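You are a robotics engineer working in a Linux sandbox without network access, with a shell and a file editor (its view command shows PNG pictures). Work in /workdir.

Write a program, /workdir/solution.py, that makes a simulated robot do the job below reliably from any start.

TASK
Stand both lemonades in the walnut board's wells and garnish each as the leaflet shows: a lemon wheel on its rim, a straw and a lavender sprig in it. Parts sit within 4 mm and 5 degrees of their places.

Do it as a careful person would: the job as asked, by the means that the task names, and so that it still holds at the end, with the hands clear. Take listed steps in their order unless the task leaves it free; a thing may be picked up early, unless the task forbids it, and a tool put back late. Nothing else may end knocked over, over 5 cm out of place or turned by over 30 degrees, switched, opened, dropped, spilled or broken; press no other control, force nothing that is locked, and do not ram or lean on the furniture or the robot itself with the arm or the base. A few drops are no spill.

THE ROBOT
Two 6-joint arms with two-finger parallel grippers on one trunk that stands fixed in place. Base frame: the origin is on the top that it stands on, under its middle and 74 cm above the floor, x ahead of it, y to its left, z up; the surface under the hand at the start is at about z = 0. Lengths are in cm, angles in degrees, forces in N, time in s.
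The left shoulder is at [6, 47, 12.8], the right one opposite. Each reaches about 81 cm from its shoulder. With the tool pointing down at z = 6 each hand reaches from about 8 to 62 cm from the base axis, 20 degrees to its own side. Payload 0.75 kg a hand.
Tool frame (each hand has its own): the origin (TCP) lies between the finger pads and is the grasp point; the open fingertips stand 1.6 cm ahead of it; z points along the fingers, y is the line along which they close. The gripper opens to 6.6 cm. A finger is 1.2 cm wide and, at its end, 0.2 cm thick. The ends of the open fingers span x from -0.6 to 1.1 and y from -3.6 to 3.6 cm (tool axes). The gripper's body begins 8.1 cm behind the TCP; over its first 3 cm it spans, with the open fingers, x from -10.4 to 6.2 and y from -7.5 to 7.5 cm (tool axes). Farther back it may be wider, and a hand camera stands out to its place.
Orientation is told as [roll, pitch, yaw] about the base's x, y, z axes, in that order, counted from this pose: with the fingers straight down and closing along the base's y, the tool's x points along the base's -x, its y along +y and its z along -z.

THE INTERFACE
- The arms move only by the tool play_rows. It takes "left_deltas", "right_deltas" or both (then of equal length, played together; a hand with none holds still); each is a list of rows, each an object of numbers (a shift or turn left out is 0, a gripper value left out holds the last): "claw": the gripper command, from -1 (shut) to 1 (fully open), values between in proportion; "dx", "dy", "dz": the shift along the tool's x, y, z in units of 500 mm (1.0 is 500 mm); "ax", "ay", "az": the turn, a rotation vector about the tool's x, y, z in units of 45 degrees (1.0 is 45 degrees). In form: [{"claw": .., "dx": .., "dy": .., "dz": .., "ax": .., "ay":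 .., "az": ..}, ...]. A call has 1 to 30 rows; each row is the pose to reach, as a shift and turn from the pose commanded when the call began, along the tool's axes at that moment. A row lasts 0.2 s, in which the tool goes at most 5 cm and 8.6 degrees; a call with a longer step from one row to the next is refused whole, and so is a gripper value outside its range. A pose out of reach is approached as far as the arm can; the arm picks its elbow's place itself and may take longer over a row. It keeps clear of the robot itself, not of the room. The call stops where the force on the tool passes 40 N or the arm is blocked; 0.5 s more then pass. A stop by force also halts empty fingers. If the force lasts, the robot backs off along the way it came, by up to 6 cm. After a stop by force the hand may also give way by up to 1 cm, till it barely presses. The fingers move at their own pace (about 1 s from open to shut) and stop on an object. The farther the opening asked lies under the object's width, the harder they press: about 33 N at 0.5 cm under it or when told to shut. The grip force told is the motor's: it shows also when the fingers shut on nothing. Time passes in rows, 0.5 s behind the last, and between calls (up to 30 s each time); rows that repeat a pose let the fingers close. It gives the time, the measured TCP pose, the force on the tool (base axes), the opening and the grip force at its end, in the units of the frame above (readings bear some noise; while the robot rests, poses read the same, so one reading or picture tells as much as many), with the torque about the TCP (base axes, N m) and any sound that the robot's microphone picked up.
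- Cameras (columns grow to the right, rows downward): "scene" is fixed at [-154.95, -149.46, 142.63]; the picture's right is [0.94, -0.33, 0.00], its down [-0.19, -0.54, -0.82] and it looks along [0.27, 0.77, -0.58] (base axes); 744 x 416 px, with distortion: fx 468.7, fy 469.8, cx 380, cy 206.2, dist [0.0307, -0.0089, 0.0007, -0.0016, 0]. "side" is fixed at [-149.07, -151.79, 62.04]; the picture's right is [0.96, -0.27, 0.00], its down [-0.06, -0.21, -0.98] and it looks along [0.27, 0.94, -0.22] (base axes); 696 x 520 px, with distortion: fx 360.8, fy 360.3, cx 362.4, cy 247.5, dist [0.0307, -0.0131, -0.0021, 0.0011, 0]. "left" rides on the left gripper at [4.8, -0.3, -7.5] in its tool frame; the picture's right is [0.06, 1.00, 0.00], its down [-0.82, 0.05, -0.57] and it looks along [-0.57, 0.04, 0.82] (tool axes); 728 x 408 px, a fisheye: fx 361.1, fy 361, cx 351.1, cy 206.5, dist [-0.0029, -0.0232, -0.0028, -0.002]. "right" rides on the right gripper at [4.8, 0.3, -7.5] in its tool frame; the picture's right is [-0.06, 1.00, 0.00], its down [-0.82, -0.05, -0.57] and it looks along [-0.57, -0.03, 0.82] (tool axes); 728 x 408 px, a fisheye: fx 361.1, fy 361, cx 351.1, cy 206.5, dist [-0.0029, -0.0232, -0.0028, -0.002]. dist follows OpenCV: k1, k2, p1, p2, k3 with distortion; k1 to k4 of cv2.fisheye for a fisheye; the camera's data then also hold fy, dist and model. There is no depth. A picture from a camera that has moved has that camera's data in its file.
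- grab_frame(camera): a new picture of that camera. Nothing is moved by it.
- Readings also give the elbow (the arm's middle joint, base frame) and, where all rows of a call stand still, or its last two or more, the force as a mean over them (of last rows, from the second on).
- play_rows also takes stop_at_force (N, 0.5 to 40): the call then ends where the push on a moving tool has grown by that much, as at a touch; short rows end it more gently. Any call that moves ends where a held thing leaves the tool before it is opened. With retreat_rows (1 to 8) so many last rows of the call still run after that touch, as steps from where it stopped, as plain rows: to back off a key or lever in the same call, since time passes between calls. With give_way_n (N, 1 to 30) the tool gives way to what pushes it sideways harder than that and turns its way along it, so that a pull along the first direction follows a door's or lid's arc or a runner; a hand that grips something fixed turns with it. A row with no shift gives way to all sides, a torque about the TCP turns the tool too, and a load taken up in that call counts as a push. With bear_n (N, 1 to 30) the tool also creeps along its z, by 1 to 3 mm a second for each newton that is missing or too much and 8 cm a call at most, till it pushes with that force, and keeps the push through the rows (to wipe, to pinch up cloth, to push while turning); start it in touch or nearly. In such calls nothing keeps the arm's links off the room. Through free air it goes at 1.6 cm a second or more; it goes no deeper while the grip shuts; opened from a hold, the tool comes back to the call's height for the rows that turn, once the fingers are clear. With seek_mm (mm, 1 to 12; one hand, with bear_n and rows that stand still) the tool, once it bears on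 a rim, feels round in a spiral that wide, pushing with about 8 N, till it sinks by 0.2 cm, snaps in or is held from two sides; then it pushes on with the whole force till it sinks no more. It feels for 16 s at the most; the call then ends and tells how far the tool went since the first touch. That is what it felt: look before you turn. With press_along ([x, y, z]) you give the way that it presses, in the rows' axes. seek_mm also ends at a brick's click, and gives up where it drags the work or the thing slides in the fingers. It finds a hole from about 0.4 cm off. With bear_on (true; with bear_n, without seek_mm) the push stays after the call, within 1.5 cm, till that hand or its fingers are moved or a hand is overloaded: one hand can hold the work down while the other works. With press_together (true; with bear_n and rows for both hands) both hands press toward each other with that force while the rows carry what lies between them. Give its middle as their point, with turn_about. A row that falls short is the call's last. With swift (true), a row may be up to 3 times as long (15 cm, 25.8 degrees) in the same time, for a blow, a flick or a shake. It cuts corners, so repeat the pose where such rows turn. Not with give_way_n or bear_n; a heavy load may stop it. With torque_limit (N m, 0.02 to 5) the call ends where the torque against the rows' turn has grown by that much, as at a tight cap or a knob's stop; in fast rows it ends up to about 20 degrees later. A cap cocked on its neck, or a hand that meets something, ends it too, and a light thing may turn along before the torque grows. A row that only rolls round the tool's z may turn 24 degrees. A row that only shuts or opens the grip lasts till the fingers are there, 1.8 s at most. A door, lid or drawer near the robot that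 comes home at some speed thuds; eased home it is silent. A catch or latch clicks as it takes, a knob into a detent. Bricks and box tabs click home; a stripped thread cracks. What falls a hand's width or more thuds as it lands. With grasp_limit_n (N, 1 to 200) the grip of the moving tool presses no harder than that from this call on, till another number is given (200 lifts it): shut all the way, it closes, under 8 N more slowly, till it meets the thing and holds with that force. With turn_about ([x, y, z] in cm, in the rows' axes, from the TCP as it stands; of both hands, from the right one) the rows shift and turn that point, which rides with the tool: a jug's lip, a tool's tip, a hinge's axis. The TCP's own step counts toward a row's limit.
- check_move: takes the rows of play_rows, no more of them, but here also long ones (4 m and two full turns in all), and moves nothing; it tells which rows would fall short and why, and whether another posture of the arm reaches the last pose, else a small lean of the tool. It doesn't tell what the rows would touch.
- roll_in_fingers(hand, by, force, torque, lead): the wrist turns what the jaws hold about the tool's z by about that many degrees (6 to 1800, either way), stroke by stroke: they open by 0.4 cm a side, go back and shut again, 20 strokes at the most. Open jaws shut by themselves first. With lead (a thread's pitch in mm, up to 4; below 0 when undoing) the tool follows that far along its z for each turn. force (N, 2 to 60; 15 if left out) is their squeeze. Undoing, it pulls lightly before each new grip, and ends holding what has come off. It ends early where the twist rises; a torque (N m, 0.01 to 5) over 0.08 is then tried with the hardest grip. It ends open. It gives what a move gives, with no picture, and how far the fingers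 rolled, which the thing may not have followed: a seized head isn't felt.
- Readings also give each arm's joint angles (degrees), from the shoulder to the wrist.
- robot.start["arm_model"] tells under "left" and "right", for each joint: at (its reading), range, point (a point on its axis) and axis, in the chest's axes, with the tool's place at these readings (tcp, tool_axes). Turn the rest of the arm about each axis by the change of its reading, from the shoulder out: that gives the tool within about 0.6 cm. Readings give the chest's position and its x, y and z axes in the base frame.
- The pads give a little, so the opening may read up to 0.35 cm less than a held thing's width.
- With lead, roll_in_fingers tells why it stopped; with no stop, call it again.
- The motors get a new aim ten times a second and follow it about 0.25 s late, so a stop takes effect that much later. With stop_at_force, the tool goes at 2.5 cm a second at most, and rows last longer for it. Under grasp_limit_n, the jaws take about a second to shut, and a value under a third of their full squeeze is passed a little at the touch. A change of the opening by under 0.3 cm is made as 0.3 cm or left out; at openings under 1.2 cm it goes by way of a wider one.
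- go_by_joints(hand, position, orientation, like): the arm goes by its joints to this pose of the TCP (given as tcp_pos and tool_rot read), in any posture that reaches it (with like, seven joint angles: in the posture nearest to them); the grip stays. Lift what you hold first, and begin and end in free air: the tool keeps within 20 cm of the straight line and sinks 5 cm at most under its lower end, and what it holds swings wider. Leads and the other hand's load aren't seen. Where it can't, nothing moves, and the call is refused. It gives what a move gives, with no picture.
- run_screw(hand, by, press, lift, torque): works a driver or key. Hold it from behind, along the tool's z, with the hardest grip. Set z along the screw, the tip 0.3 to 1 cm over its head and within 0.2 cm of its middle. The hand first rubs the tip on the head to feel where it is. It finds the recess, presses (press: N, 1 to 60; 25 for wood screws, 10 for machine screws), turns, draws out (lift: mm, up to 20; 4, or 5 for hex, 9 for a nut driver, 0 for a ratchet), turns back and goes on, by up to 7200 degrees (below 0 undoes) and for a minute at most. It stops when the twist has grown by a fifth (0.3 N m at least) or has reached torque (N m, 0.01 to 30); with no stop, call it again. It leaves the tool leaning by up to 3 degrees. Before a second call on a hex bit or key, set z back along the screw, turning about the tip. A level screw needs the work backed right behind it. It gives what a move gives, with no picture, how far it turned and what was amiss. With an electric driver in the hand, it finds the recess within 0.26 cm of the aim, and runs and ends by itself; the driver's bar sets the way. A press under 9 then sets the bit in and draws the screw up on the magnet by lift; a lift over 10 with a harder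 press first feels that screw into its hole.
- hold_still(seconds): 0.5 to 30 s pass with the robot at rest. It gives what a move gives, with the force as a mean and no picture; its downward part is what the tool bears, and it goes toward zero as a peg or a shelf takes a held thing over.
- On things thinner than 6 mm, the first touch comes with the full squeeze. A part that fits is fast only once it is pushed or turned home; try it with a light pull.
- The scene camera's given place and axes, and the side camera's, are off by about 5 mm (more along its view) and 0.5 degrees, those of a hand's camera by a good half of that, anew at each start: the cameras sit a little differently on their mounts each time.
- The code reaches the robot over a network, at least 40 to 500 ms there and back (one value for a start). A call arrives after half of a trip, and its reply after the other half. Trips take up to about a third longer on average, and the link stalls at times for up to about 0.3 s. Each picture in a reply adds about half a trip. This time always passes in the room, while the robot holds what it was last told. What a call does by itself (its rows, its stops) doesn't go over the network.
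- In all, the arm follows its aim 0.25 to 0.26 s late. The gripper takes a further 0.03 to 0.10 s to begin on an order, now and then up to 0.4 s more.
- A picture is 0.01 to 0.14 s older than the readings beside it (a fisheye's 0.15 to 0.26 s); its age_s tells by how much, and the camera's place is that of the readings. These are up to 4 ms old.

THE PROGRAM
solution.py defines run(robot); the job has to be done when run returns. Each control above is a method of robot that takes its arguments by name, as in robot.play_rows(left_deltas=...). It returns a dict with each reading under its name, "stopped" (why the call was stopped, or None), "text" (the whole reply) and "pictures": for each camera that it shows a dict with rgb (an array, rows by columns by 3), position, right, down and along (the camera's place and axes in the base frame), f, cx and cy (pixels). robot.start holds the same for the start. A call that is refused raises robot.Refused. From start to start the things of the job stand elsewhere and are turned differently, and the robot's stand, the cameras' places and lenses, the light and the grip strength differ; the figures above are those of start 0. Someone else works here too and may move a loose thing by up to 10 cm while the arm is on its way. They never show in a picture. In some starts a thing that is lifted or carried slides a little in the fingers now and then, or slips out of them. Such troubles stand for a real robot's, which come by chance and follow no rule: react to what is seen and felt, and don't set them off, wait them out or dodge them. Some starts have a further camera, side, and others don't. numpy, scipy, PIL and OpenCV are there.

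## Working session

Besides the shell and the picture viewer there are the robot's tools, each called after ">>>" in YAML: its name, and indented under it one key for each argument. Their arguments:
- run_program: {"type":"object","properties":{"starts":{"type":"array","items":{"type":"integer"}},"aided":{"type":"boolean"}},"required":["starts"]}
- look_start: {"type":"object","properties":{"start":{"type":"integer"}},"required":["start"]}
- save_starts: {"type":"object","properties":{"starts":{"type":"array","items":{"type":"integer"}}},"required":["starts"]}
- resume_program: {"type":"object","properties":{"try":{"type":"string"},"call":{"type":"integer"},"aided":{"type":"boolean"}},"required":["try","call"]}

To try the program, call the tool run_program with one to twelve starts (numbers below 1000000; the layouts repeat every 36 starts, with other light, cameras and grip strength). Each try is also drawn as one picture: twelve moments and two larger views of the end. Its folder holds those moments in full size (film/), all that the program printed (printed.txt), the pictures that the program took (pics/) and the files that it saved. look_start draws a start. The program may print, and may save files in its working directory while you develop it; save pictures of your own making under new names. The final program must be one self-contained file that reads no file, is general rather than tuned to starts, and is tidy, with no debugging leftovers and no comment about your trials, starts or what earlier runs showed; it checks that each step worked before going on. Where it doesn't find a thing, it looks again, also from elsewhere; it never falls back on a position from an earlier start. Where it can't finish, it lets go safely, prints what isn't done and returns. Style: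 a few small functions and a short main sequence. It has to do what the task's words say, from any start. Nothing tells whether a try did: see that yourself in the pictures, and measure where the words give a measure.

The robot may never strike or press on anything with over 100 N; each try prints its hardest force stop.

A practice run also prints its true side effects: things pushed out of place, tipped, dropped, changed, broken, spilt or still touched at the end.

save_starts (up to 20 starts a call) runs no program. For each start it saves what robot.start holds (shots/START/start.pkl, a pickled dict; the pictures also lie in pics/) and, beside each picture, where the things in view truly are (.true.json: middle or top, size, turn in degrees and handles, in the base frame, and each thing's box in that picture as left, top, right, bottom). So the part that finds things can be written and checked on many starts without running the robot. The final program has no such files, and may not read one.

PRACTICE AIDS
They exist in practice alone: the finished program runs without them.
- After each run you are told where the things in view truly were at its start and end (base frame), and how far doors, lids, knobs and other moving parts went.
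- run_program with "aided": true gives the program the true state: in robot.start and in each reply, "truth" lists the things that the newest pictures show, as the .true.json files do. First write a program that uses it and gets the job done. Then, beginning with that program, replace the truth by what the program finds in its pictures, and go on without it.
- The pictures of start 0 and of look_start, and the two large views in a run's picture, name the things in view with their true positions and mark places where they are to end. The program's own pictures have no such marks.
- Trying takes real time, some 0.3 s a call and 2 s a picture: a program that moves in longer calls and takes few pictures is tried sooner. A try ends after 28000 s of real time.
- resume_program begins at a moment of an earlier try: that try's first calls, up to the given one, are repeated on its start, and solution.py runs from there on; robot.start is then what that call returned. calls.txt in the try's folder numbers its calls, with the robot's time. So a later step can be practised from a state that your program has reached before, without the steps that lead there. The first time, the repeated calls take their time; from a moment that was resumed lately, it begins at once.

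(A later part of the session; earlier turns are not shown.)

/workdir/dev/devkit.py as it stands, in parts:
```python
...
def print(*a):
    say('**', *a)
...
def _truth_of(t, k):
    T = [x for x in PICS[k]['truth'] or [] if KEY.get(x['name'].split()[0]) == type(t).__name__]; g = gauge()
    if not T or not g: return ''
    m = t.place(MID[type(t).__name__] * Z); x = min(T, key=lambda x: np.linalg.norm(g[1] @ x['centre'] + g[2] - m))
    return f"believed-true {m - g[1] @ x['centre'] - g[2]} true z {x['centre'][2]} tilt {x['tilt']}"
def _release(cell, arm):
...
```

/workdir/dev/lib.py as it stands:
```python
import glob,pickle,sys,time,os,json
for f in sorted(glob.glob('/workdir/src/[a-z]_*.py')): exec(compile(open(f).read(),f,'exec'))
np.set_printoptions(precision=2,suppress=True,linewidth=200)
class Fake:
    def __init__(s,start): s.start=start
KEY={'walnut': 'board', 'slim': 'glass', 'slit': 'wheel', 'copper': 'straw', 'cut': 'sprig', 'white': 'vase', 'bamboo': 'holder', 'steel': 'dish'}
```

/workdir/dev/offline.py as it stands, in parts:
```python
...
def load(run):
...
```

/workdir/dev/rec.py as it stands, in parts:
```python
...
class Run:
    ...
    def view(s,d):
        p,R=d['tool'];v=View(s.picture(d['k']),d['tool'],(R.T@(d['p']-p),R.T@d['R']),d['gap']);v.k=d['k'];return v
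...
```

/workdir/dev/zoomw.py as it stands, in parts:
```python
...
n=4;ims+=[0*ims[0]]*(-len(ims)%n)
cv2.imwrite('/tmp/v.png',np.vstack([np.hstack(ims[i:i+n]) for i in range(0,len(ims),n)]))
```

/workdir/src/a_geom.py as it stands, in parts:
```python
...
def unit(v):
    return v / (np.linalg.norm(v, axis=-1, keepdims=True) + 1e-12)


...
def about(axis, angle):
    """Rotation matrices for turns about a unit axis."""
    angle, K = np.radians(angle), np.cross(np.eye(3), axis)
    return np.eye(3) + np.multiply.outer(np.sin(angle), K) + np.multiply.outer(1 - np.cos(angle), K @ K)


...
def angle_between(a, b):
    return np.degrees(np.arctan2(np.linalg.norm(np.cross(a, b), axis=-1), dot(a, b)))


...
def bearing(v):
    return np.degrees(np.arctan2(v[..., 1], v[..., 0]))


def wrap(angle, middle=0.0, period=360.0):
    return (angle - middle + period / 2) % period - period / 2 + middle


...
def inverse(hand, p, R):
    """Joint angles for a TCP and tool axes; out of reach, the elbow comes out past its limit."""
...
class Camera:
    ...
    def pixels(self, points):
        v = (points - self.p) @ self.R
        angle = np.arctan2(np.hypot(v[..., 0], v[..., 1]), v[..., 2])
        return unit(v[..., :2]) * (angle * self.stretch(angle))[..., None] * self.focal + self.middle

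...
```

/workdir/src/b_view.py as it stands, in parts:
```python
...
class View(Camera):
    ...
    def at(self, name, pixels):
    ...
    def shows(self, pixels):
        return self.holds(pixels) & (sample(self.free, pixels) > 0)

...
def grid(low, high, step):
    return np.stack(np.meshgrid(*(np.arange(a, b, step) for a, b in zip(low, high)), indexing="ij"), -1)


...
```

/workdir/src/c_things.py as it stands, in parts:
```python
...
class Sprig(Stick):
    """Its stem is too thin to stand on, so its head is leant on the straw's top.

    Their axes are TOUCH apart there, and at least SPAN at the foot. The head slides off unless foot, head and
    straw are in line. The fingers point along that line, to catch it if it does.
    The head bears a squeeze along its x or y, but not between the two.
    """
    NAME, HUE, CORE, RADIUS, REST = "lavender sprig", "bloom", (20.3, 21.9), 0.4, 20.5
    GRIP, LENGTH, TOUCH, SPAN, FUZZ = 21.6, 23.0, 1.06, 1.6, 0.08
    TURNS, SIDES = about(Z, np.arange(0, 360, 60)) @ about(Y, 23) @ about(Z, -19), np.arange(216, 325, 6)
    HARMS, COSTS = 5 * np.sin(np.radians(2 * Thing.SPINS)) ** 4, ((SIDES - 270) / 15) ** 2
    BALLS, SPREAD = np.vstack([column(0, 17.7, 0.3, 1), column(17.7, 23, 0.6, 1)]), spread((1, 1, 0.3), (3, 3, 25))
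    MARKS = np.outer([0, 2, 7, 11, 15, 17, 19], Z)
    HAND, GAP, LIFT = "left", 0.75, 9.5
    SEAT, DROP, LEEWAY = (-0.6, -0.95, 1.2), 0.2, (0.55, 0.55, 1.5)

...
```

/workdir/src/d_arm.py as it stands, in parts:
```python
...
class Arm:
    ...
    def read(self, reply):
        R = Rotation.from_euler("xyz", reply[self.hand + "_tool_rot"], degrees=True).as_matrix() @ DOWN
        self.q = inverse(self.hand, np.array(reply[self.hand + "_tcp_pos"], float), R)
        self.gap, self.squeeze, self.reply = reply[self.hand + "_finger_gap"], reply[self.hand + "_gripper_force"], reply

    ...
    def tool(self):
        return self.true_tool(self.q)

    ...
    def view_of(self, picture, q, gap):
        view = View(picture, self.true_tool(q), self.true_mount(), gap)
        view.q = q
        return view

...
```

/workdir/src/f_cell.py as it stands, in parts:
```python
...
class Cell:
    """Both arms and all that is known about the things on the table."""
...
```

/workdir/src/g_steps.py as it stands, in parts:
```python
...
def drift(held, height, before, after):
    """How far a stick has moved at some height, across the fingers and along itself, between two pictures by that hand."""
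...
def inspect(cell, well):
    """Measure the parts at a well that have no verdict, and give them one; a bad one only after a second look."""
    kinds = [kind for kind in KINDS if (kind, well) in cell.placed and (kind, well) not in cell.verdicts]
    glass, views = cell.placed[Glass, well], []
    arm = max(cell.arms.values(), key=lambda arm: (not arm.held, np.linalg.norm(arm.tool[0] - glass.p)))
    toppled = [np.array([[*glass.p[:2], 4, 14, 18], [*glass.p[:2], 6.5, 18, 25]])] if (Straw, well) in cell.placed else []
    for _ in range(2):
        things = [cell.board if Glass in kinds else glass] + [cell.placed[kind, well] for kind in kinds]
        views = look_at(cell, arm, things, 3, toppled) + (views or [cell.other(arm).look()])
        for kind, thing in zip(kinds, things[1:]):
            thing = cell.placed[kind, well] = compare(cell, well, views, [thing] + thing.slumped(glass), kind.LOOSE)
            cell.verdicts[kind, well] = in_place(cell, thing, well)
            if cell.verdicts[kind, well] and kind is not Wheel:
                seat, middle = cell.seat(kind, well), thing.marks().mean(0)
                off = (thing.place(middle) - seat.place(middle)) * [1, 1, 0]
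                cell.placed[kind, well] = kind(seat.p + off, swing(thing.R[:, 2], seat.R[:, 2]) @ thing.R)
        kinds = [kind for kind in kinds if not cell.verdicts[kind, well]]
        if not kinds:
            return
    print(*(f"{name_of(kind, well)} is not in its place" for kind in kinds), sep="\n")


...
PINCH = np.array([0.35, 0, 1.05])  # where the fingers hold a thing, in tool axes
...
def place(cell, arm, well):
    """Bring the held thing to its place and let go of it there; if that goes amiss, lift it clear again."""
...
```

```bash
cd /workdir && cat > dev/t_sep2.py <<'E'
exec(open('/workdir/dev/lib.py').read())
def T_(d): return globals()[d[0]](d[1],d[2])
rows=[]
for f in sorted(glob.glob('/workdir/runs/04[357]*/rec.pkl'))+sorted(glob.glob('/workdir/runs/03[0-9]*/rec.pkl')):
    d=pickle.load(open(f,'rb'));P=d['pics'];rec=d['rec']
    for i,r in enumerate(rec):
        if r['tag']!='release' or r['thing'][0] not in sys.argv[1:]: continue
        kind=r['thing'][0];mid=11.5 if kind=='Sprig' else 10
        pls=[j for j in range(i) if rec[j]['tag']=='plumb']
        if not pls: continue
        pl=rec[pls[-1]];g=pl['gauge']
        if g is None or pl['call']<r['call']-120: continue
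        t=T_(r['thing']);m=t.place(mid*Z);s=T_(pl['out'][0]);ms=s.place(mid*Z)
        def get(k,near):
            L=[(g[1]@x['centre']+g[2],x['tilt']) for x in P[k]['truth'] or [] if KEY.get(x['name'].split()[0])==kind.lower()]
            L=[x for x in L if np.linalg.norm(x[0]-near)<2.5]
            return L[0] if L else None
        kp=max(v['k'] for v in pl['own']) if 'own' in pl else None
        if kp is None: continue
        a=get(kp,ms);seq=[get(k,m) for k in range(kp+1,r['k']+1)]
        aft=[x for k in range(r['k']+1,min(r['k']+5,len(P))) for x in [get(k,m)] if x]
        if not a or not seq or not seq[0]: continue
        R=r['tool'][1];fw=unit(R[:,2]*[1,1,0]);M=np.array([fw,np.cross(Z,fw),Z])
        print(f.split('/')[-2][:3],f.split('/')[-2][9:],r['hand'][0],'plumb tilt %.1f/%d'%(angle_between(s.R[:,2],Z),a[1]),'rel %.1f'%angle_between(t.R[:,2],Z),'/'.join(str(x[1]) if x else '-' for x in seq),aft and aft[-1][1],'carry',M@((seq[0][0]-m)-(a[0]-ms)) if len(seq)<=3 else '', 'open',M@(seq[-1][0]-seq[0][0]) if seq[-1] and len(seq)<=3 else '')
E
python3 dev/t_sep2.py Sprig | tr -s ' '
```

```text
043 1 l plumb tilt 2.1/2 rel 2.0 2/2 2 carry [ 0.06 -0.06 -0.2 ] open [0. 0. 0.2]
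043 1 l plumb tilt 1.5/2 rel 0.9 1 [] carry [0.02 0. 0.02] open [0. 0. 0.]
043 1 l plumb tilt 1.1/2 rel 1.2 2 [] carry [ 0.05 -0.02 0.03] open [0. 0. 0.]
043 1 l plumb tilt 1.9/2 rel 1.3 2 [] carry [ 0. -0.04 -0.01] open [0. 0. 0.]
043 11 l plumb tilt 1.3/1 rel 1.9 2 2 carry [ 0.03 -0.04 -0.02] open [0. 0. 0.]
043 11 l plumb tilt 1.1/1 rel 1.5 2 2 carry [-0.06 0.02 -0.04] open [0. 0. 0.]
043 11 r plumb tilt 3.2/3 rel 1.6 2 [] carry [-0.02 0.07 0.03] open [0. 0. 0.]
043 11 r plumb tilt 2.9/3 rel 1.3 1 1 carry [ 0.01 -0.05 0.01] open [0. 0. 0.]
043 11 l plumb tilt 2.1/2 rel 1.7 3 3 carry [-0.03 -0.14 -0.03] open [0. 0. 0.]
043 15 l plumb tilt 1.7/2 rel 1.6 1 2 carry [-0.03 -0.08 0.02] open [0. 0. 0.]
043 15 l plumb tilt 1.3/1 rel 1.6 2 [] carry [ 0.02 0.01 -0.01] open [0. 0. 0.]
043 15 l plumb tilt 3.1/3 rel 1.8 2/2 [] carry [-0.14 0.07 0.05] open [ 0.2 -0.03 0. ]
043 15 l plumb tilt 2.6/3 rel 2.1 2 [] carry [ 0.07 -0.05 -0.03] open [0. 0. 0.]
043 2 l plumb tilt 1.3/3 rel 1.7 2/2 3 carry [-0.09 0.22 -0.08] open [ 0.1 -0.1 0. ]
043 2 l plumb tilt 1.3/1 rel 1.0 1 1 carry [-0.08 -0.01 0.07] open [0. 0. 0.]
043 2 l plumb tilt 1.7/2 rel 1.1 1 [] carry [-0.07 -0.01 -0.1 ] open [0. 0. 0.]
043 2 l plumb tilt 1.5/2 rel 1.1 1 1 carry [ 0.02 0.03 -0.06] open [0. 0. 0.]
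043 2 l plumb tilt 1.0/1 rel 1.3 1 [] carry [-0.04 -0. 0.02] open [0. 0. 0.]
043 20 l plumb tilt 2.6/2 rel 2.4 3 16 carry [-0.13 -0.09 0.08] open [0. 0. 0.]
043 20 r plumb tilt 3.3/1 rel 2.6 1 1 carry [-0.05 -0.09 -0.03] open [0. 0. 0.]
043 20 l plumb tilt 2.6/3 rel 2.5 3/3 13 carry [-0.09 -0.09 0.06] open [ 0. 0.1 -0.1]
043 20 l plumb tilt 1.9/2 rel 2.3 3 3 carry [ 0.01 -0.07 -0.04] open [0. 0. 0.]
043 20 l plumb tilt 2.8/3 rel 2.5 3 [] carry [ 0.02 -0.01 0.05] open [0. 0. 0.]
043 26 l plumb tilt 1.9/2 rel 1.9 2 [] carry [-0.02 0.07 0.02] open [0. 0. 0.]
043 26 r plumb tilt 2.1/2 rel 2.0 2 13 carry [-0.09 -0.04 0.05] open [0. 0. 0.]
043 26 r plumb tilt 1.8/2 rel 2.2 2 5 carry [ 0.05 -0.07 0.01] open [0. 0. 0.]
043 31 l plumb tilt 1.7/2 rel 1.9 2 13 carry [-0.09 -0. 0.05] open [0. 0. 0.]
043 31 r plumb tilt 1.2/2 rel 1.2 2 12 carry [ 0.02 -0.04 -0.04] open [0. 0. 0.]
043 31 r plumb tilt 1.9/2 rel 1.5 2 13 carry [ 0.03 0.06 -0.09] open [0. 0. 0.]
043 31 r plumb tilt 2.1/2 rel 1.6 2 13 carry [-0.11 0. -0.07] open [0. 0. 0.]
043 32 l plumb tilt 2.0/2 rel 2.3 2 3 carry [-0. -0.03 0.03] open [0. 0. 0.]
043 32 l plumb tilt 1.9/2 rel 2.7 3 15 carry [0.01 0.11 0.06] open [0. 0. 0.]
043 32 l plumb tilt 2.4/2 rel 1.9 2 2 carry [ 0.02 0.05 -0.03] open [0. 0. 0.]
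043 32 l plumb tilt 1.5/2 rel 2.3 2 [] carry [ 0.08 -0.08 0.04] open [0. 0. 0.]
043 34 l plumb tilt 2.7/3 rel 2.5 3 3 carry [-0.09 0.1 0.05] open [0. 0. 0.]
043 34 r plumb tilt 2.5/3 rel 2.2 3 3 carry [-0.05 0.1 0.05] open [0. 0. 0.]
043 34 l plumb tilt 1.4/1 rel 1.6 2 [] carry [-0.02 -0.02 -0.04] open [0. 0. 0.]
043 35 l plumb tilt 2.5/2 rel 1.7 2 2 carry [-0.11 0. 0.1 ] open [0. 0. 0.]
043 35 l plumb tilt 1.7/2 rel 0.7 1 1 carry [-0.03 -0.07 -0.09] open [0. 0. 0.]
043 35 l plumb tilt 1.4/1 rel 1.0 1 12 carry [ 0. 0.08 -0.03] open [0. 0. 0.]
043 35 l plumb tilt 2.3/2 rel 0.7 1 1 carry [ 0.04 0.08 -0.07] open [0. 0. 0.]
043 5 l plumb tilt 1.9/3 rel 2.2 3 3 carry [ 0.02 -0.04 0.01] open [0. 0. 0.]
043 5 l plumb tilt 2.4/2 rel 1.3 1 1 carry [-0.01 0.06 -0.06] open [0. 0. 0.]
043 5 l plumb tilt 1.6/2 rel 1.4 1/2 2 carry [0.03 0.14 0.1 ] open [-0.13 -0.06 -0.2 ]
043 5 l plumb tilt 1.8/2 rel 1.5 1 13 carry [ 0. 0.09 -0.04] open [0. 0. 0.]
043 5 l plumb tilt 2.5/2 rel 1.8 1 2 carry [-0.02 0.05 -0.12] open [0. 0. 0.]
043 8 l plumb tilt 2.9/3 rel 1.5 3 [] carry [-0.41 -0.06 0.03] open [0. 0. 0.]
043 8 r plumb tilt 4.3/5 rel 1.8 2 13 carry [-0.01 0.07 -0.05] open [0. 0. 0.]
043 8 r plumb tilt 2.0/2 rel 2.1 2 13 carry [ 0.02 -0.11 -0.02] open [0. 0. 0.]
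045 1 l plumb tilt 2.3/2 rel 2.1 2/-/- [] carry [-0.01 0.21 0. ] open 
045 1 r plumb tilt 2.0/2 rel 1.9 2/2/2 2 carry [-0.1 -0.05 -0.11] open [0. 0. 0.]
045 1 r plumb tilt 1.6/1 rel 1.9 2/2/2 2 carry [ 0.01 0.03 -0.04] open [ 0.1 -0.03 -0.1 ]
045 15 l plumb tilt 2.2/2 rel 2.0 3/4/4 4 carry [-0.3 0.09 -0.02] open [ 0. 0. -0.2]
045 15 l plumb tilt 2.1/2 rel 1.9 4/4/4 4 carry [-0.32 0. 0.08] open [0. 0. 0.]
045 19 l plumb tilt 2.8/3 rel 1.8 3/3/3 3 carry [-0.19 0.03 -0.01] open [0. 0. 0.]
045 19 l plumb tilt 1.6/1 rel 2.1 1/1/2/1/1/1/1 1 carry open 
045 20 l plumb tilt 1.1/1 rel 1.5 2/2/2 2 carry [ 0.01 0. -0.07] open [ 0.14 -0.02 -0.1 ]
045 20 l plumb tilt 2.4/2 rel 2.3 2/3/3 3 carry [-0.01 -0.07 -0.13] open [ 0.04 0.14 -0.1 ]
045 20 r plumb tilt 3.8/3 rel 1.4 1/1/1 1 carry [0.02 0.01 0.02] open [-0.02 -0.1 -0.2 ]
045 26 l plumb tilt 2.1/2 rel 2.2 2/3/3 3 carry [-0.09 0.08 -0.1 ] open [ 0.1 0.03 -0.2 ]
045 26 r plumb tilt 2.1/2 rel 0.6 0/14/14 14 carry [-0.11 -0.06 -0.11] open [ 2.59 0.27 -0.3 ]
045 30 l plumb tilt 2.5/3 rel 1.9 2/2/2 2 carry [ 0.02 -0.14 -0.1 ] open [ 0. 0. -0.3]
045 30 r plumb tilt 3.0/3 rel 1.6 1/-/- [] carry [ 0.08 -0.03 -0.12] open 
045 31 l plumb tilt 1.8/2 rel 2.3 3/3/3 3 carry [-0.09 0.04 -0.09] open [ 0.08 -0.06 -0.1 ]
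045 31 l plumb tilt 2.2/2 rel 2.0 2/2/2 2 carry [-0.06 0.16 -0.05] open [ 0.14 -0.03 0. ]
045 31 l plumb tilt 3.1/3 rel 1.7 4/4/4 4 carry [-0.35 0.17 0.07] open [ 0.14 -0.03 0. ]
045 32 l plumb tilt 3.0/3 rel 2.5 2/3/3 3 carry [-0.07 0.13 -0.06] open [ 0.06 -0.08 0. ]
045 32 l plumb tilt 2.6/3 rel 1.1 2/3/3 3 carry [-0.1 -0.05 0. ] open [0. 0. 0.]
045 32 l plumb tilt 0.3/1 rel 1.5 2/2/2 2 carry [ 0. 0.19 -0.07] open [ 0.09 0.04 -0.2 ]
045 32 l plumb tilt 2.6/2 rel 1.3 2/2/2 2 carry [-0.16 -0. -0.1 ] open [ 0.05 0.13 -0.2 ]
045 34 l plumb tilt 1.6/2 rel 2.1 2/2/2 2 carry [ 0.09 0.03 -0.04] open [ 0. 0. -0.2]
045 34 l plumb tilt 3.4/3 rel 2.3 2/3/3 3 carry [-0.02 0.08 -0.07] open [ 0.01 -0.1 0. ]
045 34 r plumb tilt 3.1/4 rel 1.7 3/2/2 2 carry [-0.14 -0.07 -0.15] open [ 0. 0. -0.2]
045 5 l plumb tilt 3.3/3 rel 2.4 3/3/3 3 carry [-0.2 -0.08 -0.2 ] open [ 0.09 0.05 -0.2 ]
045 5 l plumb tilt 3.9/4 rel 2.3 2/2/2 2 carry [-0. 0.01 -0.06] open [ 0.02 -0.1 -0.1 ]
045 5 r plumb tilt 3.2/4 rel 2.8 3/3/3 3 carry [ 0.02 -0.07 0. ] open [ 0.04 0.09 -0.3 ]
045 5 r plumb tilt 3.0/3 rel 2.4 3/3/3 3 carry [-0.11 -0.05 -0.11] open [0.04 0.09 0. ]
045 7 r plumb tilt 1.4/1 rel 1.7 2/2/2 2 carry [-0.14 -0.05 -0.01] open [0. 0. 0.]
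045 8 l plumb tilt 3.1/3 rel 2.1 2/3/3 3 carry [-0.07 -0.01 -0.02] open [ 0.09 0.03 -0.1 ]
045 8 l plumb tilt 2.2/2 rel 2.6 3/4/4 4 carry [-0.05 0.14 0.08] open [0.1 0.01 0. ]
045 8 r plumb tilt 2.3/2 rel 2.3 2/2/2 [] carry [-0.06 -0.02 -0.04] open [ 0.09 -0.05 -0.1 ]Traceback (most recent call last):
  File "/workdir/dev/t_sep2.py", line 12, in <module>
    if g is None or pl['call']<r['call']-120: continue
                               ~^^^^^^^^
KeyError: 'call'
```

```bash
cd /workdir && sed -i "s/+sorted(glob.glob('\/workdir\/runs\/03\[0-9\]\*\/rec.pkl'))//" dev/t_sep2.py && python3 dev/t_sep2.py Straw | tr -s ' ' | sed 's/plumb tilt//;s/open.*//' | paste - - ; ls runs/045_start15/pics | wc -l; ls runs/043_start8/pics | wc -l; grep -n "def run_up" -A22 src/e_plan.py
```

```text
043 1 r  1.0/0 rel 0.2 1 0 carry [-0.03 0.01 0.02] 	043 1 r  0.2/0 rel 0.2 0 0 carry [ 0.09 -0.04 0.02] 
043 11 r  0.6/1 rel 0.0 0 0 carry [-0.08 0.05 0.04] 	043 11 r  1.1/1 rel 0.2 0 0 carry [ 0.04 -0.02 -0.01] 
043 15 r  0.8/0 rel 0.1 1 0 carry [ 0.01 0.03 -0.08] 	043 15 r  0.1/0 rel 0.1 0 0 carry [-0.03 -0.06 -0.09] 
043 2 r  0.7/0 rel 0.1 1 0 carry [-0.02 -0.04 0.05] 	043 2 r  0.5/0 rel 0.1 1 0 carry [-0.1 0.08 0.01] 
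043 20 r  0.7/0 rel 0.2 1 0 carry [ 0.05 -0.02 0.01] 	043 20 r  0.6/1 rel 0.2 0 0 carry [-0.02 0.03 -0.04] 
043 26 r  0.6/1 rel 0.1 0 0 carry [-0.01 -0.01 -0.01] 	043 26 r  0.1/0 rel 0.2 0 0 carry [ 0.03 -0.03 0.08] 
043 26 l  0.9/1 rel 0.1 1/0 0 carry [ 0.07 0.04 -0.3 ] 	043 31 r  0.3/0 rel 0.1 0 0 carry [-0.02 -0.06 0.01] 
043 31 r  0.5/0 rel 0.2 0 0 carry [ 0.07 0.01 -0.01] 	043 32 r  0.5/0 rel 0.2 1 0 carry [0.09 0.02 0.04] 
043 32 r  0.1/0 rel 0.2 0 0 carry [-0.09 -0.04 -0.01] 	043 32 r  0.4/0 rel 0.3 0 0 carry [-0.1 0.01 0.03] 
043 34 r  0.1/0 rel 0.2 0 0 carry [ 0.01 -0. -0.03] 	043 34 r  0.2/1 rel 0.3 1 0 carry [ 0.04 -0.06 -0.04] 
043 34 r  0.8/1 rel 0.1 1 7 carry [ 0.03 -0.04 0.07] 	043 34 r  1.2/1 rel 0.1 0 0 carry [ 0.04 -0.02 -0.04] 
043 35 r  0.2/1 rel 0.2 1 0 carry [ 0.07 -0.1 0.06] 	043 35 r  1.0/1 rel 0.4 0 0 carry [-0.07 0.13 -0.06] 
043 5 r  0.8/1 rel 0.2 0 0 carry [ 0.03 -0.05 -0.02] 	043 5 r  1.1/0 rel 0.0 1 0 carry [-0.01 -0.06 0. ] 
043 8 r  0.2/0 rel 0.1 0 0 carry [ 0. -0.1 -0. ] 	043 8 r  0.5/1 rel 0.3 0 0 carry [ 0.03 0.05 -0. ] 
045 1 r  0.5/1 rel 0.2 1 0 carry [-0.01 0.1 0.02] 	045 1 r  1.0/1 rel 0.1 0 0 carry [ 0.03 0.01 -0.09] 
045 15 r  1.2/1 rel 0.2 0 0 carry [ 0.04 0.02 -0.02] 	045 15 r  1.3/1 rel 0.1 1 0 carry [ 0.03 0.09 -0. ] 
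045 19 r  0.5/0 rel 0.0 0 0 carry [ 0.13 -0.06 0.1 ] 	045 19 r  0.3/0 rel 0.1 0 0 carry [-0.02 -0.07 -0.02] 
045 20 r  0.5/0 rel 0.2 0 0 carry [-0. 0.01 -0.01] 	045 20 r  0.6/1 rel 0.0 0 0 carry [-0.05 0.09 -0.04] 
045 26 r  0.5/1 rel 0.1 0 0 carry [-0.07 -0.01 0.01] 	045 26 r  0.2/1 rel 0.2 1 0 carry [ 0.02 0.05 -0.01] 
045 26 l  0.7/1 rel 0.3 0 0 carry [ 0.01 0.01 -0.06] 	045 30 r  0.4/0 rel 0.2 0 0 carry [ 0.04 -0.06 0.01] 
045 30 r  0.5/0 rel 0.0 0 0 carry [-0.01 0.02 -0.04] 	045 30 l  0.9/1 rel 0.1 1 0 carry [ 0.04 0.01 -0.05] 
045 31 r  0.6/0 rel 0.4 1 6 carry [-0.05 0.02 0.05] 	045 31 l  1.2/1 rel 0.1 0 0 carry [ 0.02 -0.02 -0.05] 
045 31 r  0.1/0 rel 0.1 0 0 carry [-0.02 -0.02 -0.01] 	045 32 r  0.7/1 rel 0.3 1 0 carry [ 0.08 -0.02 -0.04] 
045 32 r  0.3/0 rel 0.2 0 0 carry [-0.04 0.01 -0.02] 	045 34 r  0.4/0 rel 0.3 0 0 carry [ 0.1 0. -0.05] 
045 34 r  0.2/0 rel 0.2 1 0 carry [ 0.1 -0.04 -0.02] 	045 5 r  0.7/1 rel 0.3 1 0 carry [ 0.01 -0.09 0.08] 
045 5 r  0.5/1 rel 0.3 1 0 carry [-0.07 -0.03 -0.01] 	045 7 r  0.4/0 rel 0.3 0 0 carry [-0.01 0.08 -0. ] 
045 7 r  0.1/0 rel 0.3 1 0 carry [ 0.04 -0.06 0.03] 	045 7 l  1.2/1 rel 0.2 0/0 0 carry [ 0.17 -0.11 0.01] 
045 8 r  0.0/0 rel 0.2 0 0 carry [0.07 0.05 0.02] 	045 8 r  0.7/1 rel 0.1 1 0 carry [ 0.01 -0.05 -0.04] 
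0
0
105:def run_up(arm, near, goal, obstacles):
106-    """A clear pose about a near one, from which all joints have to slide to the goal, so that none sticks short."""
107-    poses = near + np.array([[0, 0, up, yaw, 0, 0] for up in (0, 1) for yaw in (-6, -3, 0, 3, 6)])
108-    sliding = np.min(np.abs(arm.joints(poses) - arm.joints(goal)) / FRICTION, 1)
109-    tight = np.maximum(1.5 - clearance(arm, poses, obstacles), 0).sum(1) + (joint_room(arm, poses) < 0)
110-    return poses[np.argmax(sliding - 10 * tight)]
111-
112-
113-def vantages(arm, points, distance, obstacles, screens, count=20000):
114-    """The present pose and random ones, if clear, from which the hand's camera looks toward some points.
115-
116-    Gives the poses, the camera's places, and which of the points each one shows.
117-    """
118-    eye = View(arm.picture, (np.zeros(3), np.eye(3)), arm.true_mount(), arm.gap)
119-    pitch, sway = (arm.upright_pitch, [175, 12, 12]) if arm.held else (15, [175, 50, 60])
120-    angles = RANDOM.uniform(-1, 1, (count, 3)) * sway + [-65 * SIDE[arm.hand], pitch, 0]
121-    rays = eye.rays(RANDOM.uniform([0.25, 0.1], [0.75, 0.8], (count, 2)) * eye.size)
122-    target = eye.p + rays * RANDOM.uniform(*distance, (count, 1))
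123-    offsets = np.einsum("nij,nj->ni", axes_of(np.pad(angles, ((0, 0), (3, 0)))), target)
124-    poses = np.vstack([arm.pose, np.c_[points.mean(0) - offsets, angles]])
125-    poses = poses[joint_room(arm, poses) > 2]
126-    poses = poses[clearance(arm, poses, obstacles).min(-1) > 2.5]
127-    pixels = eye.pixels((points - poses[:, None, :3]) @ axes_of(poses))ls: cannot access 'runs/045_start15/pics': No such file or directory
ls: cannot access 'runs/043_start8/pics': No such file or directory
```

```bash
cd /workdir && for d in runs/048* runs/085*; do echo -n "$(basename $d):$(ls $d/pics 2>/dev/null | wc -l) "; done; echo; cat > dev/pairs.py <<'E'
"""stick placements in a plain run: (own picture at the station, following own pictures)"""
exec(open('/workdir/dev/lib.py').read())
import re
def placements(run):
    n=run.split('start')[1];cell=Cell(Fake(pickle.load(open(f'/workdir/shots/{n}/start.pkl','rb'))))
    files=sorted((f for f in glob.glob(f'/workdir/runs/{run}/pics/*.png') if '/000_' not in f),key=lambda f:int(f.split('/')[-1].split('_')[0]))
    N=[int(f.split('/')[-1].split('_')[0]) for f in files];h=''.join(f.split('_')[-1][0] for f in files)
    def V(i,gap=0.9):
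        f=files[i];arm=cell.arms[f[:-4].split('_')[-1]];d=json.load(open(f[:-3]+'json'));d['rgb']=cv2.imread(f)[...,::-1].copy()
        A=Rotation.from_matrix(np.array([d['right'],d['down'],d['along']]).T).as_matrix();R=A@arm.given_mount[1].T
        v=arm.view_of(d,inverse(arm.hand,np.array(d['position'])-R@arm.given_mount[0],R),gap);v.k,v.arm=N[i],arm;return v
    out=[]
    for i in range(len(h)-13):
        s=h[i:i+12]
        if s in('lr'*6,'rl'*6) and h[i+12]==s[1] and N[i]>500 and all(N[i+2*j+1]-N[i+2*j]==2 for j in range(6)):
            j=i+12
            while j<len(h) and h[j]==s[1]: j+=1
            out.append((i+11,list(range(i+12,j))))
    return V,N,out
if __name__=='__main__' and len(sys.argv)>1:
  for d in sorted(glob.glob(f'/workdir/runs/{sys.argv[1]}')):
    run=d.split('/')[-1];V,N,out=placements(run)
    for a,rest in out:
        A,B=V(a),V(rest[0]);held=Sprig(PINCH,B.tool[1].T)
        pts=held.place(np.outer(np.linspace(18.5,22,12),Z));bl=A.at('bloom',A.pixels(A.tool[0]+pts@A.tool[1].T)).mean()
        if bl<0.2: continue
        print(run[9:],A.arm.hand[0],N[a],[N[r] for r in rest][:7],'calls',N[rest[0]]-N[a],*[drift(held,z,A,B) for z in (22,20,18.1)])
E
python3 dev/pairs.py '093*'
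```

```text
048_start36:0 048_start39:0 048_start40:0 048_start42:0 048_start45:0 048_start46:0 048_start48:0 048_start49:0 048_start50:0 048_start52:0 048_start53:0 048_start54:0 085_start38:444 085_start47:424 085_start57:430 085_start58:686 085_start59:506 085_start60:424 085_start61:566 085_start63:326 085_start64:494 085_start65:558 085_start69:498 085_start71:442 
37 l 907 [921, 924, 927] calls 14 [0. 0.] [0.01 0.  ] [0.01 0.  ]
37 l 1013 [1027, 1030, 1033, 1036, 1039, 1042, 1045] calls 14 [0. 0.] [0. 0.] [0.   0.01]
37 r 1173 [1187, 1190, 1193, 1196, 1201, 1204, 1207] calls 14 [-0.01 -0.01] [-0.01 -0.01] [ 0.   -0.02]
41 l 823 [837, 840, 843] calls 14 [0. 0.] [0. 0.] [ 0.01 -0.02]
41 l 930 [940, 943, 946] calls 10 [ 0.   -0.02] [ 0.01 -0.03] [ 0.01 -0.02]
43 l 966 [983, 986, 989] calls 17 [ 0.   -0.02] [ 0.01 -0.03] [ 0.02 -0.07]
43 r 1112 [1122, 1125, 1129] calls 10 [ 0.   -0.01] [-0.01  0.  ] [-0.01 -0.02]
43 l 1217 [1227, 1230, 1233] calls 10 [ 0.   -0.01] [ 0.01 -0.01] [ 0.02 -0.02]
44 l 855 [867, 870, 873, 876, 882, 885, 888] calls 12 [ 0.   -0.01] [ 0.   -0.01] [ 0.   -0.01]
44 l 978 [988, 991, 994, 998, 1001, 1006, 1009] calls 10 [ 0.   -0.01] [ 0.   -0.02] [ 0.   -0.02]
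51 l 863 [875, 878, 881] calls 12 [0. 0.] [0. 0.] [ 0.01 -0.02]
51 l 1109 [1120, 1123, 1126] calls 11 [0. 0.] [0. 0.] [0.01 0.  ]
55 l 807 [817, 820, 823] calls 10 [ 0.01 -0.01] [0. 0.] [0.   0.01]
55 l 1061 [1071, 1074, 1077] calls 10 [ 0.   -0.01] [ 0.   -0.01] [0. 0.]
55 r 1227 [1240, 1243, 1246] calls 13 [ 0.   -0.01] [0. 0.] [-0.01  0.02]
56 l 840 [852, 857, 860, 864] calls 12 [ 0.   -0.01] [ 0.   -0.01] [ 0.01 -0.01]
56 l 950 [963, 966, 969] calls 13 [0. 0.] [ 0.01 -0.01] [ 0.01 -0.03]
56 l 1098 [1109, 1112, 1115] calls 11 [0.01 0.  ] [0.01 0.  ] [0.02 0.  ]
62 l 948 [962, 965, 968] calls 14 [ 0.   -0.01] [ 0.   -0.01] [ 0.   -0.01]
62 l 1054 [1064, 1067, 1070] calls 10 [0. 0.] [0. 0.] [0.01 0.  ]
66 l 955 [973, 976, 979] calls 18 [ 0.   -0.01] [ 0.   -0.01] [ 0.   -0.01]
66 l 1066 [1079, 1082, 1085] calls 13 [ 0.   -0.13] [ 0.   -0.14] [ 0.   -0.13]
67 l 842 [853, 856, 859] calls 11 [-0.01  0.01] [-0.01  0.01] [-0.01  0.01]
67 l 951 [965, 968, 971] calls 14 [-0.01 -0.02] [ 0.02 -0.01] [ 0.02 -0.04]
67 r 1096 [1109, 1112, 1115, 1118, 1126, 1129, 1132] calls 13 [ 0.   -0.01] [ 0.   -0.01] [ 0.   -0.02]
68 l 838 [847, 850, 853] calls 9 [-0.01 -0.1 ] [ 0.   -0.08] [ 0.01 -0.04]
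68 l 1207 [1224, 1227, 1230] calls 17 [-0.01 -0.13] [ 0.03 -0.16] [ 0.05 -0.21]
70 l 845 [857, 860, 863] calls 12 [ 0.01 -0.02] [ 0.   -0.03] [ 0.   -0.02]
70 r 1118 [1129, 1132, 1135] calls 11 [0.   0.01] [0. 0.] [0.   0.01]
```

```bash
cd /workdir && cat > /tmp/t4.py <<'E'
import sys;args=sys.argv[1:];sys.argv=sys.argv[:1]
exec(open('/workdir/dev/pairs.py').read())
B_={l.split(':')[0]:float(l.split()[3]) for l in open('/workdir/dev/r93.txt')}
for d in sorted(glob.glob(f'/workdir/runs/{args[0]}')):
    run=d.split('/')[-1];V,N,out=placements(run)
    print(run,open(d+'/printed.txt').read().replace('\n',' | ').replace('lavender ','').replace(' is not in its place',' X'))
    for a,rest in out:
        A,B=V(a),V(rest[0]);held=Sprig(PINCH,B.tool[1].T)
        R=B.tool[1];fw=unit(R[:,2]*[1,1,0]);held=Sprig(PINCH,R.T@np.array([fw,np.cross(Z,fw),Z]).T)
        if held.R[1,1]<0: held=Sprig(PINCH,held.R@about(Z,180))
        pts=held.place(np.outer(np.linspace(18.5,22,12),Z));bl=A.at('bloom',A.pixels(A.tool[0]+pts@A.tool[1].T)).mean()
        if bl<0.08: print('   straw',A.arm.hand[0],N[a]);continue
        s=''
        for i in rest[1:-1]:
            if N[i+1]-N[i]==3 and (rest.index(i)%3==1 or 1):
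                P,Q=V(i),V(i+1);s+=' %d:%.2f'%(N[i],drift(held,held.GRIP-2.2,P,Q)[0])
        print('  ',A.arm.hand[0],N[a],'y %.0f'%B.tool[0][1],'dev %.0f'%wrap(bearing(fw)-B_[run[9:]]-90,0,180),'first %.2f'%drift(held,held.GRIP-2.2,B,V(rest[1]))[0],s)
E
python3 /tmp/t4.py '093*'
```

```text
093_start37 the straw is not where it was | the left sprig X | 
   straw r 708
   straw r 807
   l 907 y -13 dev -51 first 0.00  924:-0.02
   l 1013 y -2 dev -39 first 0.10  1030:0.17 1033:-0.27 1036:0.00 1039:-0.09 1042:0.40
   r 1173 y -2 dev 15 first -0.05  1190:-0.18 1193:0.25 1201:-0.07 1204:0.03
093_start41 
   straw r 622
   straw r 723
   l 823 y -7 dev -45 first 0.08  840:-0.02
   l 930 y 4 dev -26 first 0.00  943:0.01
093_start43 the right straw X | the right sprig X | 
   straw r 562
   straw r 651
   straw r 749
   straw r 866
   l 966 y -3 dev -35 first -0.09  986:-0.19
   r 1112 y -4 dev 21 first 0.00 
   l 1217 y 8 dev -18 first 0.03  1230:0.02
093_start44 
   straw r 568
   straw r 654
   straw r 758
   l 855 y -5 dev -38 first 0.13  870:0.18 873:-0.26 882:0.00 885:0.00 888:-0.04
   l 978 y 5 dev -26 first 0.11  991:0.09 998:0.01 1006:-0.03 1009:0.01
093_start51 the right sprig X | 
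   r 582 y -18 dev 78 first -0.40 
   straw r 668
   straw r 766
   l 863 y -8 dev -49 first -0.22  878:-0.40
   l 1109 y 2 dev -43 first 0.10  1123:0.02
093_start55 the left sprig X | the right sprig X | 
   straw r 612
   straw r 710
   l 807 y -4 dev -40 first 0.14  820:0.00
   l 1061 y 6 dev -21 first -0.03  1074:0.01
   r 1227 y -5 dev 8 first -0.06  1243:0.01
093_start56 the left sprig X | the left sprig X | 
   straw r 643
   straw r 745
   l 840 y -8 dev -42 first 0.00  857:0.02
   l 950 y 3 dev -28 first -0.16  966:-0.17
   l 1098 y 3 dev -29 first 0.40  1112:-0.40
093_start62 the sprig is not where it was | the fingers have missed the sprig | 
   straw r 648
   straw r 749
   l 948 y -4 dev -44 first 0.02  965:-0.01
   l 1054 y 6 dev -36 first 0.00  1067:0.03
093_start66 the right straw X | 
   r 556 y -15 dev 28 first 0.40 
   straw r 642
   straw r 742
   straw r 858
   l 955 y -6 dev -35 first -0.06  976:-0.05
   l 1066 y 5 dev -20 first -0.01  1082:0.00
093_start67 the right arm falls short of its aim | the left sprig X | 
   straw r 650
   straw r 745
   l 842 y -15 dev -47 first 0.00  856:0.07
   l 951 y -5 dev -22 first -0.11  968:-0.17
   r 1096 y -4 dev 6 first -0.12  1112:-0.17 1115:0.30 1126:0.01 1129:0.01
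093_start68 the right sprig X | the right straw X | 
   straw r 549
   straw r 638
   straw r 740
   l 838 y -4 dev -16 first -0.12  850:-0.18
   straw l 1025
   l 1207 y 6 dev 2 first -0.05  1227:-0.01
093_start70 the right sprig X | the right straw X | 
   straw r 555
   straw r 645
   straw r 746
   l 845 y -5 dev -21 first -0.07  860:-0.15
   straw l 1037
   r 1118 y -4 dev 14 first -0.05  1132:0.00
```

```bash
cd /workdir; for d in runs/04[4-7]*; do echo "== $d $(grep -c 'again = ' $d/solution.py) $(grep 'again = \|if abs(moved)' $d/solution.py | head -1)"; grep "BALANCE\|in_place S.* NO\|RELEASE Sprig" $d/out.txt | sed 's/believed-true//g;s/gaps.*pics//;s/RELEASE.*/REL/' | tr -s ' ' | cut -c1-150 | awk '/BALANCE/{split($0,a,"moved "); split(a[2],b," "); n=split($0,c,"tilt "); printf "%s(t%s) ", b[1], c[n]; next} /REL/{printf "R | "; next} {printf "[NO %s%s] ", $5,$6}'; echo; done 2>&1 | grep -v "^$" | cut -c1-300
```

```text
== runs/044_start11 0 
== runs/045_start1 0     if abs(moved) > 0.08:
0.00(t15) R | [NO Straw1] [NO Sprig1] [NO Straw1] [NO Sprig1] [NO Straw1] -0.01(t2) R | [NO Straw1] [NO Straw1] [NO Straw1] -0.00(t2) R | 
== runs/045_start15 0     if abs(moved) > 0.08:
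0.02(t4) R | -0.01(t4) R | 
== runs/045_start19 0     if abs(moved) > 0.08:
-0.04(t3) R | 0.18(t2) -0.01(t1) R | 
== runs/045_start20 0     if abs(moved) > 0.08:
-0.01(t2) R | [NO Sprig1] 0.00(t3) R | 0.00(t1) R | [NO Sprig1] [NO Sprig1] 
== runs/045_start26 0     if abs(moved) > 0.08:
0.00(t3) R | -0.18(t3) [NO Straw0] [NO Sprig0] [NO Straw0] [NO Sprig0] [NO Straw0] [NO Straw0] 0.00(t14) R | [NO Straw0] [NO Sprig0] [NO Straw0] [NO Sprig0] [NO Straw0] [NO Straw0] 
== runs/045_start30 0     if abs(moved) > 0.08:
-0.01(t2) R | -0.18(t3) [NO Straw0] [NO Sprig0] [NO Straw0] [NO Sprig0] [NO Straw0] [NO Straw0] -0.01(t14) R | [NO Straw0] [NO Sprig0] [NO Straw0] [NO Sprig0] [NO Straw0] [NO Straw0] 
== runs/045_start31 0     if abs(moved) > 0.08:
[NO Straw0] [NO Straw0] -0.01(t3) R | 0.00(t2) R | 0.01(t4) R | 
== runs/045_start32 0     if abs(moved) > 0.08:
-0.01(t3) R | [NO Sprig1] 0.00(t3) R | -0.00(t2) R | -0.02(t2) R | 
== runs/045_start34 0     if abs(moved) > 0.08:
-0.02(t2) R | 0.01(t3) R | [NO Sprig1] [NO Sprig1] [NO Sprig1] [NO Sprig1] 0.02(t2) R | 
== runs/045_start5 0     if abs(moved) > 0.08:
-0.02(t3) R | [NO Straw1] -0.01(t2) R | 0.00(t3) R | 0.01(t3) R | 
== runs/045_start7 0     if abs(moved) > 0.08:
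-0.18(t4) [NO Straw1] [NO Sprig1] [NO Straw1] [NO Sprig1] [NO Straw1] [NO Straw1] 0.00(t2) R | 
== runs/045_start8 0     if abs(moved) > 0.08:
-0.01(t3) R | -0.01(t4) R | -0.01(t2) R | 
== runs/046_start30 0     if abs(moved) > 0.08:
== runs/046_start8 0     if abs(moved) > 0.08:
== runs/047_start20 0     if abs(moved) > 0.08:
== runs/047_start30 0     if abs(moved) > 0.08:
```

```bash
cd /workdir && cat > /tmp/t5.py <<'E'
import sys;args=sys.argv[1:];sys.argv=sys.argv[:1]
exec(open('/workdir/dev/pairs.py').read())
def patch(held,view,name,front=0):
    cells=grid((-1.2,17.3),(1.2,23.3),0.02)
    pts=held.place(cells[...,1:]*Z-front*X*np.sign(held.R[2,0]))+cells[...,:1]*Y
    px=view.pixels(view.tool[0]+pts@view.tool[1].T)
    return np.float32(view.at(name,px)),view.shows(px)
def ecc(held,A,B,name,d0):
    (a,sa),(b,sb)=patch(held,A,name),patch(held,B,name)
    hue=patch(held,B,'bloom')[0]
    if name=='bloom': mask=sa&sb
    else: mask=cv2.erode(cv2.morphologyEx(np.uint8(hue>.4),cv2.MORPH_CLOSE,np.ones((21,21))),np.ones((5,5)))*sb
    W=np.float32([[1,0,d0[1]/.02],[0,1,d0[0]/.02]])
    try: c,W=cv2.findTransformECC(a,b,W,cv2.MOTION_AFFINE,(3,50,1e-5),np.uint8(mask),3)
    except cv2.error: return np.full(4,np.nan)
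    at=lambda z:(W@[(z-17.3)/.02,60,1]-[(z-17.3)/.02,60])*.02
    return np.r_[at(21.6)[0],(at(18.1)-at(22))[0],(at(18.1)-at(22))[1],c]
np.set_printoptions(precision=3,sign='+',floatmode='fixed')
ims=[]
for d in sorted(glob.glob(f'/workdir/runs/{args[0]}')):
    run=d.split('/')[-1];V,N,out=placements(run)
    for a,rest in out:
        A,B=V(a),V(rest[0])
        R=B.tool[1];fw=unit(R[:,2]*[1,1,0]);held=Sprig(PINCH,R.T@np.array([fw,np.cross(Z,fw),Z]).T)
        pts=held.place(np.outer(np.linspace(18.5,22,12),Z));bl=A.at('bloom',A.pixels(A.tool[0]+pts@A.tool[1].T)).mean()
        if bl<0.08 or N[a]<700: continue
        t,l=drift(held,22,A,B),drift(held,18.1,A,B)
        A0=V(a-10)
        print(run[9:],A.arm.hand[0],N[a],'drift',np.r_[t[1],(l-t)[::-1]],'hue',ecc(held,A,B,'bloom',t),'light',ecc(held,A,B,'light',t),'still',ecc(held,A0,A,'light',0*t)[:3])
        if len(ims)<8: ims.append(np.vstack([np.clip(x,0,1) for v in (A,B) for x in (patch(held,v,'bloom')[0]*(.5+.5*patch(held,v,'bloom')[1]),(patch(held,v,'light')[0]-2.5)/3)]))
cv2.imwrite('/tmp/v.png',np.vstack([np.hstack(ims[:4]),np.hstack(ims[4:8])])*255)
E
python3 /tmp/t5.py '093*'
```

```text
37 l 907 drift [+0.000 +0.000 +0.010] hue [+0.002 +0.007 +0.006 +0.975] light [-0.002 +0.010 -0.000 +0.939] still [-0.000 -0.007 +0.013]
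37 l 1013 drift [+0.000 +0.010 +0.000] hue [+0.001 +0.010 +0.009 +0.978] light [-0.006 +0.008 +0.004 +0.918] still [-0.001 +0.002 -0.000]
37 r 1173 drift [-0.010 -0.010 +0.010] hue [+0.001 -0.020 +0.012 +0.944] light [+0.004 -0.012 +0.046 +0.836] still [+0.005 +0.001 -0.046]
41 l 823 drift [+0.000 -0.020 +0.010] hue [+0.010 -0.032 -0.009 +0.978] light [-0.014 +0.001 -0.015 +0.753] still [-0.006 +0.012 -0.002]
41 l 930 drift [-0.020 +0.000 +0.010] hue [-0.030 +0.012 +0.003 +0.976] light [-0.028 +0.014 +0.011 +0.827] still [-0.003 -0.003 -0.000]
43 l 966 drift [-0.020 -0.050 +0.020] hue [-0.020 -0.043 +0.011 +0.963] light [-0.018 -0.021 +0.008 +0.797] still [-0.005 +0.002 +0.006]
43 r 1112 drift [-0.010 -0.010 -0.010] hue [-0.010 +0.001 +0.001 +0.970] light [-0.015 +0.016 +0.006 +0.919] still [-0.006 +0.013 -0.010]
43 l 1217 drift [-0.010 -0.010 +0.020] hue [-0.018 +0.008 +0.033 +0.951] light [-0.025 +0.019 +0.007 +0.867] still [-0.035 -0.013 -0.006]
44 l 855 drift [-0.010 +0.000 +0.000] hue [-0.015 +0.007 +0.001 +0.980] light [-0.016 +0.006 +0.019 +0.869] still [-0.001 +0.002 +0.003]
44 l 978 drift [-0.010 -0.010 +0.000] hue [-0.013 -0.004 +0.006 +0.970] light [-0.009 +0.001 -0.004 +0.833] still [-0.005 +0.002 -0.012]
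51 l 863 drift [+0.000 -0.020 +0.010] hue [+0.001 -0.011 +0.008 +0.983] light [-0.003 -0.002 -0.009 +0.955] still [-0.002 +0.006 -0.001]
51 l 1109 drift [+0.000 +0.000 +0.010] hue [-0.006 -0.005 +0.012 +0.974] light [+0.004 +0.019 -0.004 +0.891] still [-0.005 +0.010 +0.003]
55 l 807 drift [-0.010 +0.020 -0.010] hue [-0.021 +0.036 +0.015 +0.978] light [-0.008 +0.012 -0.006 +0.909] still [-0.001 +0.002 +0.002]
55 l 1061 drift [-0.010 +0.010 +0.000] hue [-0.007 +0.006 +0.004 +0.973] light [-0.008 +0.026 -0.001 +0.905] still [-0.010 +0.005 +0.003]
55 r 1227 drift [-0.010 +0.030 -0.010] hue [-0.005 +0.023 +0.002 +0.926] light [-0.001 +0.021 +0.000 +0.892] still [-0.010 +0.025 +0.009]
56 l 840 drift [-0.010 +0.000 +0.010] hue [-0.017 +0.002 +0.017 +0.968] light [-0.028 +0.007 +0.006 +0.905] still [-0.001 +0.015 +0.015]
56 l 950 drift [+0.000 -0.030 +0.010] hue [-0.004 -0.032 +0.004 +0.973] light [-0.002 -0.016 +0.008 +0.922] still [+0.003 -0.009 +0.002]
56 l 1098 drift [+0.000 +0.000 +0.010] hue [-0.017 +0.013 -0.007 +0.948] light [-0.001 +0.025 -0.015 +0.830] still [-0.029 +0.040 -0.002]
62 l 948 drift [-0.010 +0.000 +0.000] hue [-0.005 -0.003 +0.007 +0.979] light [-0.015 +0.033 -0.012 +0.770] still [-0.002 -0.001 -0.002]
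62 l 1054 drift [+0.000 +0.000 +0.010] hue [-0.005 +0.008 +0.013 +0.970] light [-0.010 +0.007 -0.008 +0.826] still [-0.006 +0.002 +0.006]
66 l 955 drift [-0.010 +0.000 +0.000] hue [-0.013 -0.004 +0.002 +0.970] light [-0.018 +0.019 -0.016 +0.882] still [-0.001 +0.001 -0.000]
66 l 1066 drift [-0.130 +0.000 +0.000] hue [-0.137 +0.006 +0.000 +0.943] light [-0.119 +0.014 +0.013 +0.780] still [-0.000 -0.001 +0.001]
67 l 842 drift [+0.010 +0.000 +0.000] hue [-0.001 +0.016 +0.013 +0.978] light [+0.013 +0.009 -0.006 +0.942] still [-0.004 +0.000 -0.021]
67 l 951 drift [-0.020 -0.020 +0.030] hue [-0.010 -0.034 +0.036 +0.955] light [+0.022 -0.018 -0.006 +0.826] still [-0.007 +0.005 +0.001]
67 r 1096 drift [-0.010 -0.010 +0.000] hue [-0.013 -0.005 +0.007 +0.980] light [-0.012 +0.003 +0.001 +0.726] still [+0.001 -0.005 +0.003]
68 l 838 drift [-0.100 +0.060 +0.020] hue [-0.116 +0.077 +0.008 +0.963] light [-0.113 +0.141 +0.016 +0.732] still [-0.011 -0.006 -0.002]
68 l 1207 drift [-0.130 -0.080 +0.060] hue [-0.130 -0.077 +0.052 +0.962] light [-0.127 -0.077 +0.065 +0.737] still [-0.002 -0.000 +0.000]
70 l 845 drift [-0.020 +0.000 -0.010] hue [-0.027 +0.006 -0.006 +0.968] light [-0.020 -0.016 +0.001 +0.802] still [-0.004 -0.007 +0.030]
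70 r 1118 drift [+0.010 +0.000 +0.000] hue [+0.009 -0.001 -0.003 +0.978] light [+0.005 +0.018 +0.009 +0.929] still [-0.007 +0.003 +0.008][ WARN:0@19.216] global loadsave.cpp:1063 imwrite_ Unsupported depth image for selected encoder is fallbacked to CV_8U.
```

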